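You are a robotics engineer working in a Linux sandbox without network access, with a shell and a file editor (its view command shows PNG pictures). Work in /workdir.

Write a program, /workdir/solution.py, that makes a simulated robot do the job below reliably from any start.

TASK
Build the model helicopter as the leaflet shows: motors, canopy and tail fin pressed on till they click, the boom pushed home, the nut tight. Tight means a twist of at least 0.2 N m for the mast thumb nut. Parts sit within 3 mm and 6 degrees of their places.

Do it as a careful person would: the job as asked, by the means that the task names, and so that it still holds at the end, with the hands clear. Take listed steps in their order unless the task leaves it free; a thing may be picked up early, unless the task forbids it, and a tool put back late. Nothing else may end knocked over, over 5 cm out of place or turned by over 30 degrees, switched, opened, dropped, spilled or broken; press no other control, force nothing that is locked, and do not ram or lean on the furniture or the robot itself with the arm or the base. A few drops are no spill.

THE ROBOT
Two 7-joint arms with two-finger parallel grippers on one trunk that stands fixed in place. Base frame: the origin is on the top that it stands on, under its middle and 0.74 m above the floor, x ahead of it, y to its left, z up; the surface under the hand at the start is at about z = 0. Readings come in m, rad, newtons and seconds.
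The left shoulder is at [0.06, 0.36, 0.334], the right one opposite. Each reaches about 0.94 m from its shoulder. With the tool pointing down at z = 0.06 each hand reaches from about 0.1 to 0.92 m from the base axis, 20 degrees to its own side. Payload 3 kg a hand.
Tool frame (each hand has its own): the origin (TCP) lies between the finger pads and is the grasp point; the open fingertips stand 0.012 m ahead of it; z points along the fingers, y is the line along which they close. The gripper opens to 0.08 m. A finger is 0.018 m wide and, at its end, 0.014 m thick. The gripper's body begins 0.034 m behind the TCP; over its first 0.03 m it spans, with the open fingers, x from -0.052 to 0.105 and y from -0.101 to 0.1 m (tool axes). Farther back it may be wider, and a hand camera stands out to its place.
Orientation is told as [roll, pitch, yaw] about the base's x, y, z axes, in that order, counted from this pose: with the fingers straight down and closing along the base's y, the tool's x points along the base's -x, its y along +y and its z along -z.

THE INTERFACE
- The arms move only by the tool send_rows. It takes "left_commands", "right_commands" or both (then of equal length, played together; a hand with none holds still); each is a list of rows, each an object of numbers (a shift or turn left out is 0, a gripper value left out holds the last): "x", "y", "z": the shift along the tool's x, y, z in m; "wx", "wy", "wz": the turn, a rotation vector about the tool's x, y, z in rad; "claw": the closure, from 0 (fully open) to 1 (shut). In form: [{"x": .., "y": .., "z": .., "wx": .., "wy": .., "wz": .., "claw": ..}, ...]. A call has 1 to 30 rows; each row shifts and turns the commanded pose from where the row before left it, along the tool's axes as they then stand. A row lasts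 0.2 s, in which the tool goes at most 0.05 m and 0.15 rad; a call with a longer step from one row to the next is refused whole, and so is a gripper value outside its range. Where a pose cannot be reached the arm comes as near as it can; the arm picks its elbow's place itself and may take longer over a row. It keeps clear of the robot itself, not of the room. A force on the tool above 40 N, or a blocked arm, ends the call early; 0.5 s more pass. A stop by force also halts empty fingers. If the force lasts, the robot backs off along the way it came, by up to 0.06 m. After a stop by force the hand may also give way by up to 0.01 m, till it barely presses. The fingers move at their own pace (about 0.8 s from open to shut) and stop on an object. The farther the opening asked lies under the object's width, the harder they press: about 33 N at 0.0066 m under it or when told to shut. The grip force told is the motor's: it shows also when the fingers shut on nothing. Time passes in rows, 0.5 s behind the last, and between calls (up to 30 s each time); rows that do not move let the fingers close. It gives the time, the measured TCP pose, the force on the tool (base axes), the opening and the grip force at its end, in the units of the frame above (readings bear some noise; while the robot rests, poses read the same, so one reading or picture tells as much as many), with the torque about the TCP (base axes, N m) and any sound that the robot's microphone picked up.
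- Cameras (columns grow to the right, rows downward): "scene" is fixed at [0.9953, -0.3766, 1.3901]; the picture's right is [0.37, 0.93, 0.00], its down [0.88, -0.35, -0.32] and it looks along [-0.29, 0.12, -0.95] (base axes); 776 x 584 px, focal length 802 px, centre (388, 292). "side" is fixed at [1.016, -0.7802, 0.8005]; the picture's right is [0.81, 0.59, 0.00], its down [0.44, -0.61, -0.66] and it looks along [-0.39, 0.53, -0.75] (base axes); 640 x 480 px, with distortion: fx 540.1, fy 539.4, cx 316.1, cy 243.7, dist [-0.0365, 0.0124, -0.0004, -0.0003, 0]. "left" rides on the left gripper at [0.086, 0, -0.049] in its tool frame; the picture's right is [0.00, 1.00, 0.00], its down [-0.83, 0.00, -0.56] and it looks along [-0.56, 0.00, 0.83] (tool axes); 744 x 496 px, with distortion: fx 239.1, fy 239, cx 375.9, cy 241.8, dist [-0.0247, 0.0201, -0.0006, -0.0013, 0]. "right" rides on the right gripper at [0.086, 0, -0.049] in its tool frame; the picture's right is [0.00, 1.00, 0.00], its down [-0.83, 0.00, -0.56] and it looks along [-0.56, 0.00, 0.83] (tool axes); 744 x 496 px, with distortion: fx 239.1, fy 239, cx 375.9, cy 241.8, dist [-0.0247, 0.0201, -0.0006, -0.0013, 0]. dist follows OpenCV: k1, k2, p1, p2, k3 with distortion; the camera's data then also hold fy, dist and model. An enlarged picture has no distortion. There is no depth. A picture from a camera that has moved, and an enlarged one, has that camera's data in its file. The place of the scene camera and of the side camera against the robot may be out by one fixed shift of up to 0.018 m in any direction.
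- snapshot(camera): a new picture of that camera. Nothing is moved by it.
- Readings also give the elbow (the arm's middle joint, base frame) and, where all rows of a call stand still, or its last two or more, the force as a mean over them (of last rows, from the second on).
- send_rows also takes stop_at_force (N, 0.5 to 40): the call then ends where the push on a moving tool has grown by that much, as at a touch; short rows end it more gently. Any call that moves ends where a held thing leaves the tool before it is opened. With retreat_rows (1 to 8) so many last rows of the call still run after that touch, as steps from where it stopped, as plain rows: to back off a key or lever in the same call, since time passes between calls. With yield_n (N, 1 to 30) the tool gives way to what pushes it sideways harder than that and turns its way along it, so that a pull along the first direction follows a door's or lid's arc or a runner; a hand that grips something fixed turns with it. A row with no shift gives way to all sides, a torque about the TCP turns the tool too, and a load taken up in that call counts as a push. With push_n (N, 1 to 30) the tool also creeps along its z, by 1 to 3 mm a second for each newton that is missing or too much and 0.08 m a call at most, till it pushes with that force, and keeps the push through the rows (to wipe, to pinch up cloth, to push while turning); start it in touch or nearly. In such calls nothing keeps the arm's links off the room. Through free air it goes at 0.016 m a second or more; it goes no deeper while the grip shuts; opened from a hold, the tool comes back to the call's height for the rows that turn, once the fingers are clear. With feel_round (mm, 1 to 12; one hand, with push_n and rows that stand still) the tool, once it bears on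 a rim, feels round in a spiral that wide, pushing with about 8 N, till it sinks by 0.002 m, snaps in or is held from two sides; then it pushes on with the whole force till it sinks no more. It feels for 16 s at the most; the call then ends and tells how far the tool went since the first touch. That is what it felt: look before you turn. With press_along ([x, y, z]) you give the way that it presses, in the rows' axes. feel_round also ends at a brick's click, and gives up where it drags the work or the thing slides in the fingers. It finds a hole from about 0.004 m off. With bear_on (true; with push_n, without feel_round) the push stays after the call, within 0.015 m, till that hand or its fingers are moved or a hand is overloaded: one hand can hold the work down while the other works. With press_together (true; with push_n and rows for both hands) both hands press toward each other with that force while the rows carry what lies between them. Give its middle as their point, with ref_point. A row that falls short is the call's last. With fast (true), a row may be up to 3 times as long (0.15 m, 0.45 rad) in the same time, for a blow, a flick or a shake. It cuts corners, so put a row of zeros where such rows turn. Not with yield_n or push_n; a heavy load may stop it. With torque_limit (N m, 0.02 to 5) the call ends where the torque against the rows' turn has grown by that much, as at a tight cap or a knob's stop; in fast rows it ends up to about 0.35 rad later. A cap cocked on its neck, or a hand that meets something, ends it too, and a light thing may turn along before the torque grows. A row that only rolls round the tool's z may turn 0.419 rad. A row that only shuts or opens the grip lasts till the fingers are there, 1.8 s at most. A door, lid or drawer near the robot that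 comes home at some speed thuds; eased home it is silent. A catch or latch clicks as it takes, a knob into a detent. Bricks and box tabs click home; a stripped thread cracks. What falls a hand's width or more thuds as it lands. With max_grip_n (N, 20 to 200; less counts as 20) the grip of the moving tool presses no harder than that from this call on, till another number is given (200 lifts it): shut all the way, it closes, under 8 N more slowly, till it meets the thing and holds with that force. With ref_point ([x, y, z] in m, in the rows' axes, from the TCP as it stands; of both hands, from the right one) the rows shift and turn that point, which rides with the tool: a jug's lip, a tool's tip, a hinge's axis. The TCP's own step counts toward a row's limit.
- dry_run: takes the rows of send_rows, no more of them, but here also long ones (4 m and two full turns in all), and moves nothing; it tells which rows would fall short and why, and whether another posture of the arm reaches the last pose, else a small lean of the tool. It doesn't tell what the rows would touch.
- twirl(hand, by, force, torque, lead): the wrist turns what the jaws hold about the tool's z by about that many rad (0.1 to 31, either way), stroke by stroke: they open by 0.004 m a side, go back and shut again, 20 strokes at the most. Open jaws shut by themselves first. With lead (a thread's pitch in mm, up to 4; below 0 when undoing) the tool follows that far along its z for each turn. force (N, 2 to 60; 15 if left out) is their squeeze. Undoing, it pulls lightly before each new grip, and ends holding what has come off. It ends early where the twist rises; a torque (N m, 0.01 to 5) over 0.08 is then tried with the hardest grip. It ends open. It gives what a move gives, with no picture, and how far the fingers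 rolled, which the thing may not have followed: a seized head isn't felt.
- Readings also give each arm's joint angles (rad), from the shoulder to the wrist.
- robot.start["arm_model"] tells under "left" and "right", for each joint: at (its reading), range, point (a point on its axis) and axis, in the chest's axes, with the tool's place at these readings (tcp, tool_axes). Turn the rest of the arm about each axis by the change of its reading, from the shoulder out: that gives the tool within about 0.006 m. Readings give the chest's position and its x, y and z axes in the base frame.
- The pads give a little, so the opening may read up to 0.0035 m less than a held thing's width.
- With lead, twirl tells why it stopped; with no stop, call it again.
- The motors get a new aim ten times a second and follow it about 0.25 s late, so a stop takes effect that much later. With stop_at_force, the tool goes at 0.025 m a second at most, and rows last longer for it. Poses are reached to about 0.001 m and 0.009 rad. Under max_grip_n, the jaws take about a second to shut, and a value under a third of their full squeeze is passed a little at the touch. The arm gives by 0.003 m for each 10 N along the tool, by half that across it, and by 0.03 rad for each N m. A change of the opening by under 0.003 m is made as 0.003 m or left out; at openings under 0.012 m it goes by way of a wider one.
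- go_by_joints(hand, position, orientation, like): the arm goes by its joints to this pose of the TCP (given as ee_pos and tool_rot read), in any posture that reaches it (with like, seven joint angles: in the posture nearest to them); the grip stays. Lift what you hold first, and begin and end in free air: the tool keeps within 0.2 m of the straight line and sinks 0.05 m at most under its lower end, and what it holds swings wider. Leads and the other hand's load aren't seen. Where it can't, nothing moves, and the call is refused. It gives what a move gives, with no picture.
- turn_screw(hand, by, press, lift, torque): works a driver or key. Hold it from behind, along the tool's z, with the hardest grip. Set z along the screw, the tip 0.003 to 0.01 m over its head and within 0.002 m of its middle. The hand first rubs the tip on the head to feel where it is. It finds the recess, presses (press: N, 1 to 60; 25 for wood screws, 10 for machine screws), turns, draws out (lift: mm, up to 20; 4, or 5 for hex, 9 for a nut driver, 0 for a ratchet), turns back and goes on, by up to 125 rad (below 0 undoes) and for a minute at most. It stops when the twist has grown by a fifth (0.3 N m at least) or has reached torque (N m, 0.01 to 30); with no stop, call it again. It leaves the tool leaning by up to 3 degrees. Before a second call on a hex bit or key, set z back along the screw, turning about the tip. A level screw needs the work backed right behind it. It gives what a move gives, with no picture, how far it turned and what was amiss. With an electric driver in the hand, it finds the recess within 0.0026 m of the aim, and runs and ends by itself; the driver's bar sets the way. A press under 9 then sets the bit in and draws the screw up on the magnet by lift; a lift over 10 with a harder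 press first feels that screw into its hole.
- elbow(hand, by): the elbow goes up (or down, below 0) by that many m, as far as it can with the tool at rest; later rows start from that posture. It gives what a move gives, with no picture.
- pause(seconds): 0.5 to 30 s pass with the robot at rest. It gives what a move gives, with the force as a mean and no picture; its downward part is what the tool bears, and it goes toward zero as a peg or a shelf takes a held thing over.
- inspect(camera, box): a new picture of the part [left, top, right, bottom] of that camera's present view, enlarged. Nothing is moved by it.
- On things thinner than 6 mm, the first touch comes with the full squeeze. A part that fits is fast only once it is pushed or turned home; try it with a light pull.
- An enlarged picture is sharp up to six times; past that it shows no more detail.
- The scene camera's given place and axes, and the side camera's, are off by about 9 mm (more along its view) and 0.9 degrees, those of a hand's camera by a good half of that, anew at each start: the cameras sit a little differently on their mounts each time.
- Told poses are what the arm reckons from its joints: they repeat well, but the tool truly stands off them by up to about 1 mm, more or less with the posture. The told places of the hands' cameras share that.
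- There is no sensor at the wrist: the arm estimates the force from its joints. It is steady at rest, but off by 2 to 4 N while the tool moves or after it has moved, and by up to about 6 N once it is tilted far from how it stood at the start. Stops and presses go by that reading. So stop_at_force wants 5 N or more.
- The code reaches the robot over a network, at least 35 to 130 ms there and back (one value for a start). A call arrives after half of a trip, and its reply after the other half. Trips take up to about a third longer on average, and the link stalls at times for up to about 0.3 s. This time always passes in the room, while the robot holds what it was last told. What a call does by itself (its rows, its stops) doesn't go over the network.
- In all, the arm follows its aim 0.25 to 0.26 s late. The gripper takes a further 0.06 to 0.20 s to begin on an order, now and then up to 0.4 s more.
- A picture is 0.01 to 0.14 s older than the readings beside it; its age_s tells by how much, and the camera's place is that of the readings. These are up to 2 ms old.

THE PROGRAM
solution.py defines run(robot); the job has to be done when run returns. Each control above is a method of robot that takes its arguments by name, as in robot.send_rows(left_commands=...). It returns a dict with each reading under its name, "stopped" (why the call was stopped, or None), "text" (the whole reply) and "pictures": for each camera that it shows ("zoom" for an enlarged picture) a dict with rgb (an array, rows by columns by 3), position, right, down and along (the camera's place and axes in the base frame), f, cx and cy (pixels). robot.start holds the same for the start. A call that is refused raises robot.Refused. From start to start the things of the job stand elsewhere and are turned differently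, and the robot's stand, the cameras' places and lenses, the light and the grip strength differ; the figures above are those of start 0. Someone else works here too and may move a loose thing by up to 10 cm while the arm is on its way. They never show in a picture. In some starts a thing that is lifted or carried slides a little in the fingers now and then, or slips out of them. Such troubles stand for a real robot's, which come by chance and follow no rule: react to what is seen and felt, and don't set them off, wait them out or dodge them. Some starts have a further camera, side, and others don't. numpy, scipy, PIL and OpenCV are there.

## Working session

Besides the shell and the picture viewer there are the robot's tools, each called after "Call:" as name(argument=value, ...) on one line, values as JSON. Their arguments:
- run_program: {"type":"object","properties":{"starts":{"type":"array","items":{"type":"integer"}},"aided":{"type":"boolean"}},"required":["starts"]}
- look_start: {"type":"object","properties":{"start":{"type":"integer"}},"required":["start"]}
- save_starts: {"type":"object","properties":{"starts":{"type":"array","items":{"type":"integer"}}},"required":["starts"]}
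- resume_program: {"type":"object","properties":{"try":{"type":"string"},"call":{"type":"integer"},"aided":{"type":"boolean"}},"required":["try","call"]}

Start 0 reads:
clock: 0.0
left_ee_pos: [0.6403, 0.0452, 0.2776]
left_tool_rot: [0.0, 0.0, 0.002]
left_ft_force: [0.0, 0.0, 0.0]
left_ft_torque: [0.0, 0.0, 0.0]
left_opening: 0.08
left_gripper_force: 0.0
left_joint angles: [0.414, 0.387, 0.098, 1.682, -0.042, 1.073, 0.524]
left_elbow: [0.2361, 0.2741, 0.595]
right_ee_pos: [0.4633, -0.4864, 0.2895]
right_tool_rot: [0.0, -0.002, -0.002]
right_ft_force: [0.0, 0.0, 0.0]
right_ft_torque: [0.0, 0.0, 0.0]
right_opening: 0.08
right_gripper_force: 0.1
right_joint angles: [-0.321, -0.325, 0.016, 2.536, 0.007, 0.929, -0.309]
right_elbow: [0.039, -0.3521, 0.66]
chest position: [0.0001, 0.0001, 0.334]
chest axes: [[1.0, 0.0004, 0.0], [-0.0004, 1.0, 0.0], [0.0, 0.0, 1.0]]
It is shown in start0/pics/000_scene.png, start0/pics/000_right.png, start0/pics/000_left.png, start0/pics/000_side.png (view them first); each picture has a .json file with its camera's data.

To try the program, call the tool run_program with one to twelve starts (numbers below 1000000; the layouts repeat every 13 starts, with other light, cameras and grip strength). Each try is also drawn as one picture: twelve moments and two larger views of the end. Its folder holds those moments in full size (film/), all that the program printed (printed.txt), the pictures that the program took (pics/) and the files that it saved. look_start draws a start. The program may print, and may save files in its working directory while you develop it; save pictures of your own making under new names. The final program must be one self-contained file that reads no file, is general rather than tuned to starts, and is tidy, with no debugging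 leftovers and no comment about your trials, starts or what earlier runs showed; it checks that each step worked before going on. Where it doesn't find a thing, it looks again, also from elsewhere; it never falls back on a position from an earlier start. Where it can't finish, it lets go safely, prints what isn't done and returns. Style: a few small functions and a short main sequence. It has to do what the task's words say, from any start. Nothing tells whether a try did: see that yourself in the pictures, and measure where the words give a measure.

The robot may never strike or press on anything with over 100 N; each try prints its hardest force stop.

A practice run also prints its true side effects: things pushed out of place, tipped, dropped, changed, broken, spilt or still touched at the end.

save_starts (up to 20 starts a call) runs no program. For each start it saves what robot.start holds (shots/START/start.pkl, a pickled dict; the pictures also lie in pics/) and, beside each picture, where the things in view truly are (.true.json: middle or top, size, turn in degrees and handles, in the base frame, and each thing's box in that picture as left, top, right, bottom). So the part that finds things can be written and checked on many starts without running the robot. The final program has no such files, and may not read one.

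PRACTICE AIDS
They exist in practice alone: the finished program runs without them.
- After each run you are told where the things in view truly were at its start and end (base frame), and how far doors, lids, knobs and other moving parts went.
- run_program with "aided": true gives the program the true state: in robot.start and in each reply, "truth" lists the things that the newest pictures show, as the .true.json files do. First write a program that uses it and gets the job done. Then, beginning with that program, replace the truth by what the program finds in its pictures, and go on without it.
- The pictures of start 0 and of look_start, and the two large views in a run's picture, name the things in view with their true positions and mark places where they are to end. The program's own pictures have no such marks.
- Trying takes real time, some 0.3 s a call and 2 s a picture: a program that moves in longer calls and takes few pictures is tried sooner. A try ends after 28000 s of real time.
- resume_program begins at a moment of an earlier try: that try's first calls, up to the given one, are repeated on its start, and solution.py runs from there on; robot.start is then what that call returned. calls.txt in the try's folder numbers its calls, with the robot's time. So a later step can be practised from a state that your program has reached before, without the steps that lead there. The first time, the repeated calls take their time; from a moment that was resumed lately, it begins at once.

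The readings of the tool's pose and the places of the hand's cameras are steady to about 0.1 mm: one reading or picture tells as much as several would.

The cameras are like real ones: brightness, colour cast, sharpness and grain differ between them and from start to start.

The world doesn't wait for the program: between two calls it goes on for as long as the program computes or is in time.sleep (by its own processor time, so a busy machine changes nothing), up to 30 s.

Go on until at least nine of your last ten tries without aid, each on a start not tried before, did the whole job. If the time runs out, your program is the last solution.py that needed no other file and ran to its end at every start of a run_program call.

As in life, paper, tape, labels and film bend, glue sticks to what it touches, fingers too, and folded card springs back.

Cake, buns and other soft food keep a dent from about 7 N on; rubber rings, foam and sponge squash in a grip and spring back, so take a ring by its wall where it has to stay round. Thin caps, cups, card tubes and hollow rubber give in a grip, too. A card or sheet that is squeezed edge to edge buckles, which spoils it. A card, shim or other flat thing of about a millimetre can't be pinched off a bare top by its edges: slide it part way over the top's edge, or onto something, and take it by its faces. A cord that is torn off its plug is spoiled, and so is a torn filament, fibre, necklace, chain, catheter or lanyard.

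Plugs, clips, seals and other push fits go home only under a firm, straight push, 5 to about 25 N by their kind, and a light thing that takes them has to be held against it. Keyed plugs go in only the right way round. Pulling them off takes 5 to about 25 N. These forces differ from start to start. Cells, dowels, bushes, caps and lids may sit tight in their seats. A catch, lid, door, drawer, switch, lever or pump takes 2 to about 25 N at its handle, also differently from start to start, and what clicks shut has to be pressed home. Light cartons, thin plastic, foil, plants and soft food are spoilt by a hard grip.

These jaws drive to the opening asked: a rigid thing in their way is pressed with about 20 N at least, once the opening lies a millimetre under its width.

```bash
cd /workdir; ls -laR . | head -50; cat start0/pics/*.json; nproc; python3 -V
```

```text
.:
total 16
drwxr-xr-x  4 agent agent 4096 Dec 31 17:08 .
drwxr-xr-x 22 root  root  4096 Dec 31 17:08 ..
drwxr-xr-x  2 agent agent 4096 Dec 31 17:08 pics
drwxr-xr-x  3 agent agent 4096 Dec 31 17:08 start0

./pics:
total 8
drwxr-xr-x 2 agent agent 4096 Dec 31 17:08 .
drwxr-xr-x 4 agent agent 4096 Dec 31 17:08 ..

./start0:
total 12
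drwxr-xr-x 3 agent agent 4096 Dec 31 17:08 .
drwxr-xr-x 4 agent agent 4096 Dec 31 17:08 ..
drwxr-xr-x 2 agent agent 4096 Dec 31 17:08 pics

./start0/pics:
total 2016
drwxr-xr-x 2 agent agent   4096 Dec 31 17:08 .
drwxr-xr-x 3 agent agent   4096 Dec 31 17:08 ..
-rw-r--r-- 1 agent agent    276 Jan  1  1970 000_left.json
-rw-r--r-- 1 agent agent 435372 Jan  1  1970 000_left.png
-rw-r--r-- 1 agent agent    276 Jan  1  1970 000_right.json
-rw-r--r-- 1 agent agent 450887 Jan  1  1970 000_right.png
-rw-r--r-- 1 agent agent    198 Jan  1  1970 000_scene.json
-rw-r--r-- 1 agent agent 664985 Jan  1  1970 000_scene.png
-rw-r--r-- 1 agent agent    277 Jan  1  1970 000_side.json
-rw-r--r-- 1 agent agent 478367 Jan  1  1970 000_side.png
{"position": [0.5546, 0.0449, 0.3259], "right": [-0.0008, 1.0, 0.0017], "down": [0.8261, -0.0002, 0.5635], "along": [0.5635, 0.0019, -0.8261], "f": 239.1, "cx": 375.9, "cy": 241.8, "fy": 239.0, "dist": [-0.0247, 0.0201, -0.0006, -0.0013, 0], "model": "radial", "age_s": 0.038}{"position": [0.3775, -0.4867, 0.3382], "right": [0.0013, 1.0, 0.0015], "down": [0.8259, -0.0019, 0.5638], "along": [0.5638, 0.0006, -0.8259], "f": 239.1, "cx": 375.9, "cy": 241.8, "fy": 239.0, "dist": [-0.0247, 0.0201, -0.0006, -0.0013, 0], "model": "radial", "age_s": 0.047}{"position": [0.9953, -0.3766, 1.3901], "right": [0.3695, 0.9292, 0.0], "down": [0.8812, -0.3505, -0.3172], "along": [-0.2948, 0.1172, -0.9483], "f": 802.3, "cx": 388.0, "cy": 292.0, "age_s": 0.041}{"position": [1.016, -0.7802, 0.8005], "right": [0.8063, 0.5915, 0.0], "down": [0.4443, -0.6056, -0.6602], "along": [-0.3905, 0.5323, -0.7511], "f": 540.1, "cx": 316.1, "cy": 243.7, "fy": 539.4, "dist": [-0.0365, 0.0124, -0.0004, -0.0003, 0], "model": "radial", "age_s": 0.041}2
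Python 3.13.15
```

View /workdir/start0/pics/000_scene.png

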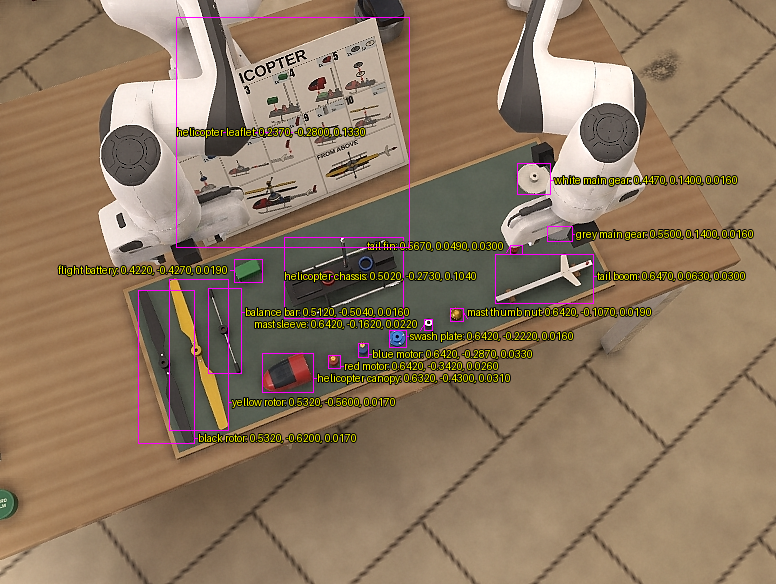

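View /workdir/start0/pics/000_right.png

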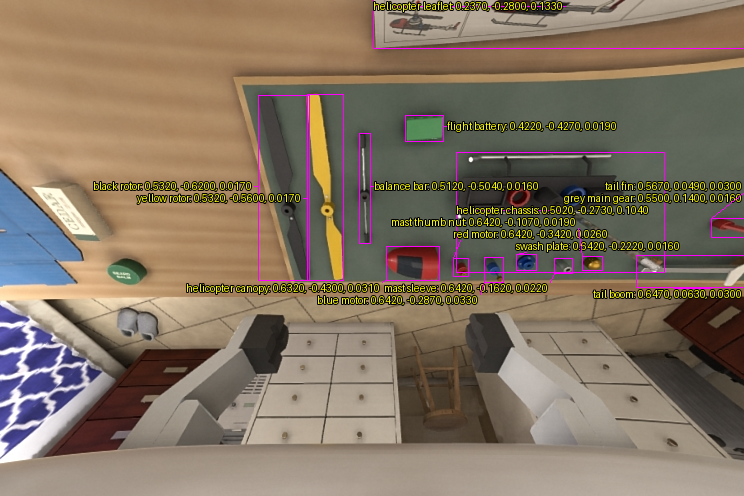

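View /workdir/start0/pics/000_left.png

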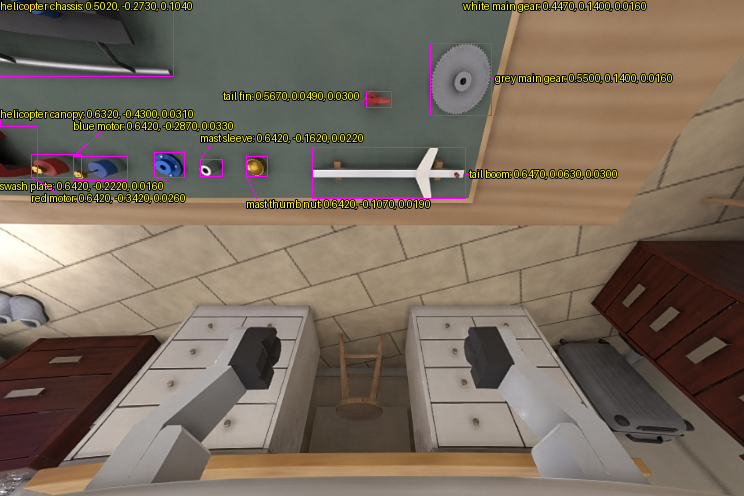

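View /workdir/start0/pics/000_side.png

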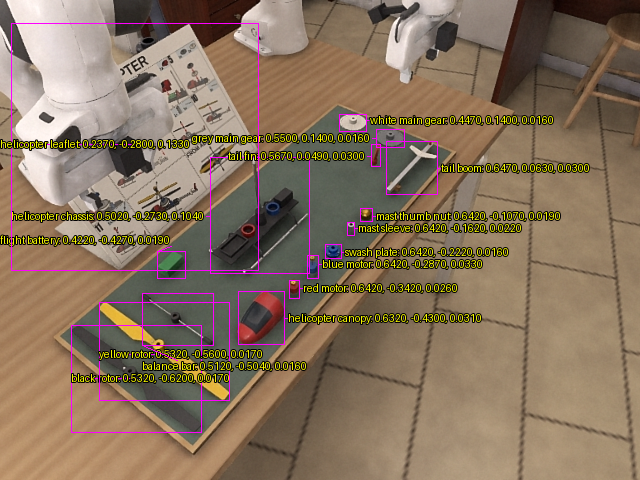

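Call:
save_starts(starts=[0,1,2,3,4,5,6,7,8,9,10,11,12])

```text
shots/0: start.pkl, pics/000_scene.true.json, pics/000_right.true.json, pics/000_left.true.json, pics/000_side.true.json
shots/1: start.pkl, pics/000_scene.true.json, pics/000_right.true.json, pics/000_left.true.json, pics/000_side.true.json
shots/2: start.pkl, pics/000_scene.true.json, pics/000_right.true.json, pics/000_left.true.json, pics/000_side.true.json
shots/3: start.pkl, pics/000_scene.true.json, pics/000_right.true.json, pics/000_left.true.json, pics/000_side.true.json
shots/4: start.pkl, pics/000_scene.true.json, pics/000_right.true.json, pics/000_left.true.json, pics/000_side.true.json
shots/5: start.pkl, pics/000_scene.true.json, pics/000_right.true.json, pics/000_left.true.json, pics/000_side.true.json
shots/6: start.pkl, pics/000_scene.true.json, pics/000_right.true.json, pics/000_left.true.json, pics/000_side.true.json
shots/7: start.pkl, pics/000_scene.true.json, pics/000_right.true.json, pics/000_left.true.json, pics/000_side.true.json
shots/8: start.pkl, pics/000_scene.true.json, pics/000_right.true.json, pics/000_left.true.json, pics/000_side.true.json
shots/9: start.pkl, pics/000_scene.true.json, pics/000_right.true.json, pics/000_left.true.json, pics/000_side.true.json
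shots/10: start.pkl, pics/000_scene.true.json, pics/000_right.true.json, pics/000_left.true.json, pics/000_side.true.json
shots/11: start.pkl, pics/000_scene.true.json, pics/000_right.true.json, pics/000_left.true.json, pics/000_side.true.json
shots/12: start.pkl, pics/000_scene.true.json, pics/000_right.true.json, pics/000_left.true.json, pics/000_side.true.json
```

```bash
cd /workdir; ls -R shots/0 shots/1; cat shots/0/pics/000_scene.true.json; python3 -c "
import pickle
d=pickle.load(open('shots/0/start.pkl','rb'))
for k,v in d.items():
    if k=='pictures':
        for c,p in v.items(): print(c,{a:(b if a!='rgb' else b.shape) for a,b in p.items()})
    else: print(k,v)
"
```

```text
shots/0:
pics
start.pkl

shots/0/pics:
000_left.json
000_left.png
000_left.true.json
000_right.json
000_right.png
000_right.true.json
000_scene.json
000_scene.png
000_scene.true.json
000_side.json
000_side.png
000_side.true.json

shots/1:
pics
start.pkl

shots/1/pics:
000_left.json
000_left.png
000_left.true.json
000_right.json
000_right.png
000_right.true.json
000_scene.json
000_scene.png
000_scene.true.json
000_side.json
000_side.png
000_side.true.json
{"time_s": 0.0, "things": [{"name": "helicopter chassis", "centre": [0.502, -0.273, 0.104], "size": [0.202, 0.09, 0.189], "yaw": 90.0, "tilt": 0, "foot_top_z": [0.009, 0.198], "box": [284, 237, 403, 318]}, {"name": "flight battery", "centre": [0.422, -0.427, 0.019], "size": [0.044, 0.024, 0.02], "yaw": 94.0, "tilt": 0, "foot_top_z": [0.009, 0.029], "box": [234, 259, 262, 282]}, {"name": "white main gear", "centre": [0.447, 0.14, 0.016], "size": [0.062, 0.062, 0.014], "yaw": 90.0, "tilt": 0, "foot_top_z": [0.009, 0.023], "box": [517, 163, 550, 194]}, {"name": "grey main gear", "centre": [0.55, 0.14, 0.016], "size": [0.062, 0.062, 0.014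], "yaw": 90.0, "tilt": 0, "foot_top_z": [0.009, 0.023], "box": [547, 226, 572, 241]}, {"name": "swash plate", "centre": [0.642, -0.222, 0.016], "size": [0.03, 0.03, 0.014], "yaw": 90.0, "tilt": 0, "foot_top_z": [0.009, 0.023], "box": [389, 330, 406, 347]}, {"name": "mast sleeve", "centre": [0.642, -0.162, 0.022], "size": [0.013, 0.013, 0.026], "yaw": 90.0, "tilt": 0, "foot_top_z": [0.009, 0.035], "box": [424, 319, 432, 330]}, {"name": "black rotor", "centre": [0.532, -0.62, 0.017], "size": [0.295, 0.03, 0.016], "yaw": -180.0, "tilt": 0, "foot_top_z": [0.009, 0.025], "box": [138, 290, 194, 443]}, {"name": "yellow rotor", "centre": [0.532, -0.56, 0.017], "size": [0.295, 0.03, 0.016], "yaw": -180.0, "tilt": 0, "foot_top_z": [0.009, 0.025], "box": [169, 279, 228, 430]}, {"name": "balance bar", "centre": [0.512, -0.504, 0.016], "size": [0.016, 0.168, 0.014], "yaw": 90.0, "tilt": 0, "foot_top_z": [0.009, 0.023], "box": [208, 288, 241, 373]}, {"name": "tail boom", "centre": [0.647, 0.063, 0.03], "size": [0.19, 0.064, 0.018], "yaw": 90.0, "tilt": 0, "foot_top_z": [0.021, 0.039], "box": [495, 254, 593, 303]}, {"name": "red motor", "centre": [0.642, -0.342, 0.026], "size": [0.018, 0.018, 0.035], "yaw": 90.0, "tilt": 0, "foot_top_z": [0.009, 0.044], "box": [328, 355, 340, 368]}, {"name": "blue motor", "centre": [0.642, -0.287, 0.033], "size": [0.018, 0.018, 0.048], "yaw": 90.0, "tilt": 0, "foot_top_z": [0.009, 0.057], "box": [358, 343, 368, 357]}, {"name": "helicopter canopy", "centre": [0.632, -0.43, 0.031], "size": [0.084, 0.048, 0.043], "yaw": 90.0, "tilt": 0, "foot_top_z": [0.009, 0.052], "box": [262, 353, 313, 392]}, {"name": "mast thumb nut", "centre": [0.642, -0.107, 0.019], "size": [0.022, 0.022, 0.02], "yaw": 90.0, "tilt": 0, "foot_top_z": [0.009, 0.029], "box": [450, 308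, 463, 321]}, {"name": "tail fin", "centre": [0.567, 0.049, 0.03], "size": [0.026, 0.014, 0.042], "yaw": 90.0, "tilt": 0, "foot_top_z": [0.009, 0.051], "box": [510, 245, 522, 254]}, {"name": "helicopter leaflet", "centre": [0.237, -0.28, 0.133], "size": [0.42, 0.193, 0.265], "yaw": 92.0, "tilt": 0, "foot_top_z": [0.0, 0.265], "box": [176, 17, 409, 247]}]}stopped None
text clock: 0.0
left_ee_pos: [0.6403, 0.0452, 0.2776]
left_tool_rot: [0.0, 0.0, 0.002]
left_ft_force: [0.0, 0.0, 0.0]
left_ft_torque: [0.0, 0.0, 0.0]
left_opening: 0.08
left_gripper_force: 0.0
left_joint angles: [0.414, 0.387, 0.098, 1.682, -0.042, 1.073, 0.524]
left_elbow: [0.2361, 0.2741, 0.595]
right_ee_pos: [0.4633, -0.4864, 0.2895]
right_tool_rot: [0.0, -0.002, -0.002]
right_ft_force: [0.0, 0.0, 0.0]
right_ft_torque: [0.0, 0.0, 0.0]
right_opening: 0.08
right_gripper_force: 0.1
right_joint angles: [-0.321, -0.325, 0.016, 2.536, 0.007, 0.929, -0.309]
right_elbow: [0.039, -0.3521, 0.66]
chest position: [0.0001, 0.0001, 0.334]
chest axes: [[1.0, 0.0004, 0.0], [-0.0004, 1.0, 0.0], [0.0, 0.0, 1.0]]
clock 0.0
left_ee_pos [0.6403, 0.0452, 0.2776]
left_tool_rot [0.0, 0.0, 0.002]
left_ft_force [0.0, 0.0, 0.0]
left_ft_torque [0.0, 0.0, 0.0]
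left_opening 0.08
left_gripper_force 0.0
left_joint angles [0.414, 0.387, 0.098, 1.682, -0.042, 1.073, 0.524]
left_elbow [0.2361, 0.2741, 0.595]
right_ee_pos [0.4633, -0.4864, 0.2895]
right_tool_rot [0.0, -0.002, -0.002]
right_ft_force [0.0, 0.0, 0.0]
right_ft_torque [0.0, 0.0, 0.0]
right_opening 0.08
right_gripper_force 0.1
right_joint angles [-0.321, -0.325, 0.016, 2.536, 0.007, 0.929, -0.309]
right_elbow [0.039, -0.3521, 0.66]
chest position [0.0001, 0.0001, 0.334]
chest axes [[1.0, 0.0004, 0.0], [-0.0004, 1.0, 0.0], [0.0, 0.0, 1.0]]
scene {'position': array([ 0.9953, -0.3766,  1.3901]), 'right': array([0.3695, 0.9292, 0.    ]), 'down': array([ 0.8812, -0.3505, -0.3172]), 'along': array([-0.2948,  0.1172, -0.9483]), 'f': 802.3, 'cx': 388.0, 'cy': 292.0, 'age_s': 0.041, 'rgb': (584, 776, 3)}
right {'position': array([ 0.3775, -0.4867,  0.3382]), 'right': array([0.0013, 1.    , 0.0015]), 'down': array([ 0.8259, -0.0019,  0.5638]), 'along': array([ 5.638e-01,  6.000e-04, -8.259e-01]), 'f': 239.1, 'cx': 375.9, 'cy': 241.8, 'fy': 239.0, 'dist': array([-0.0247,  0.0201, -0.0006, -0.0013,  0.    ]), 'model': 'radial', 'age_s': 0.047, 'rgb': (496, 744, 3)}
left {'position': array([0.5546, 0.0449, 0.3259]), 'right': array([-8.0e-04,  1.0e+00,  1.7e-03]), 'down': array([ 8.261e-01, -2.000e-04,  5.635e-01]), 'along': array([ 0.5635,  0.0019, -0.8261]), 'f': 239.1, 'cx': 375.9, 'cy': 241.8, 'fy': 239.0, 'dist': array([-0.0247,  0.0201, -0.0006, -0.0013,  0.    ]), 'model': 'radial', 'age_s': 0.038, 'rgb': (496, 744, 3)}
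side {'position': array([ 1.016 , -0.7802,  0.8005]), 'right': array([0.8063, 0.5915, 0.    ]), 'down': array([ 0.4443, -0.6056, -0.6602]), 'along': array([-0.3905,  0.5323, -0.7511]), 'f': 540.1, 'cx': 316.1, 'cy': 243.7, 'fy': 539.4, 'dist': array([-0.0365,  0.0124, -0.0004, -0.0003,  0.    ]), 'model': 'radial', 'age_s': 0.041, 'rgb': (480, 640, 3)}
arm_model {'left': {'at': [0.41347, 0.38834, 0.09687, 1.68267, -0.04259, 1.0725, 0.52412], 'range': [[-2.86234, 2.86234], [-1.72788, 1.72788], [-2.86234, 2.86234], [0.10472, 3.03687], [-2.86234, 2.86234], [-0.57596, 3.12414], [-3.64774, 2.07694]], 'point': [[0.06, 0.36, 0.0], [0.06, 0.36, 0.0], [0.1696, 0.3119, 0.2925], [0.236, 0.2741, 0.2614], [0.564, 0.0889, 0.1504], [0.564, 0.0889, 0.1504], [0.6403, 0.045, 0.0434]], 'axis': [[0.0, 0.0, -1.0], [0.4017, 0.9158, 0.0], [-0.3467, 0.1521, -0.9256], [0.4818, 0.8755, -0.0366], [-0.761, 0.4388, 0.4778], [0.4999, 0.8661, 0.0008], [-0.0005, -0.0006, 1.0]], 'slides': [False, False, False, False, False, False, False], 'tcp': [0.6404, 0.045, -0.0566], 'tool_axes': [[-1.0, -0.0006, -0.0005], [-0.0006, 1.0, 0.0006], [0.0005, 0.0006, -1.0]]}, 'right': {'at': [-0.32097, -0.32498, 0.01658, 2.53649, 0.00698, 0.92921, -0.30805], 'range': [[-2.86234, 2.86234], [-1.72788, 1.72788], [-2.86234, 2.86234], [0.10472, 3.03687], [-2.86234, 2.86234], [-0.57596, 3.12414], [-3.64774, 2.07694]], 'point': [[0.06, -0.36, 0.0], [0.06, -0.36, 0.0], [-0.0357, -0.3282, 0.2995], [0.0389, -0.3515, 0.3258], [0.3793, -0.4597, 0.1624], [0.3793, -0.4597, 0.1624], [0.4632, -0.4865, 0.0555]], 'axis': [[0.0, 0.0, 1.0], [0.3155, 0.9489, 0.0], [-0.3029, 0.1007, 0.9477], [0.3006, 0.9537, -0.0053], [0.7636, -0.244, -0.5978], [0.3046, 0.9525, 0.0004], [0.0009, 0.0001, -1.0]], 'slides': [False, False, False, False, False, False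, False], 'tcp': [0.4633, -0.4865, -0.0445], 'tool_axes': [[-1.0, 0.0015, -0.0009], [0.0015, 1.0, 0.0001], [0.0009, 0.0001, -1.0]]}}
```

```bash
cd /workdir; python3 -c "
from PIL import Image
W=Image.new('RGB',(776*3,584*2))
for n,grp in enumerate([range(0,6),range(6,12)]):
    for i,s in enumerate(grp):
        W.paste(Image.open(f'shots/{s}/pics/000_scene.png').resize((776,584)),((i%3)*776,(i//3)*584))
    W.save(f'm{n}.png')
"; pip list 2>/dev/null; free -g
```

```text
               total        used        free      shared  buff/cache   available
Mem:               3           0           3           0           0           3
Swap:              0           0           0
```

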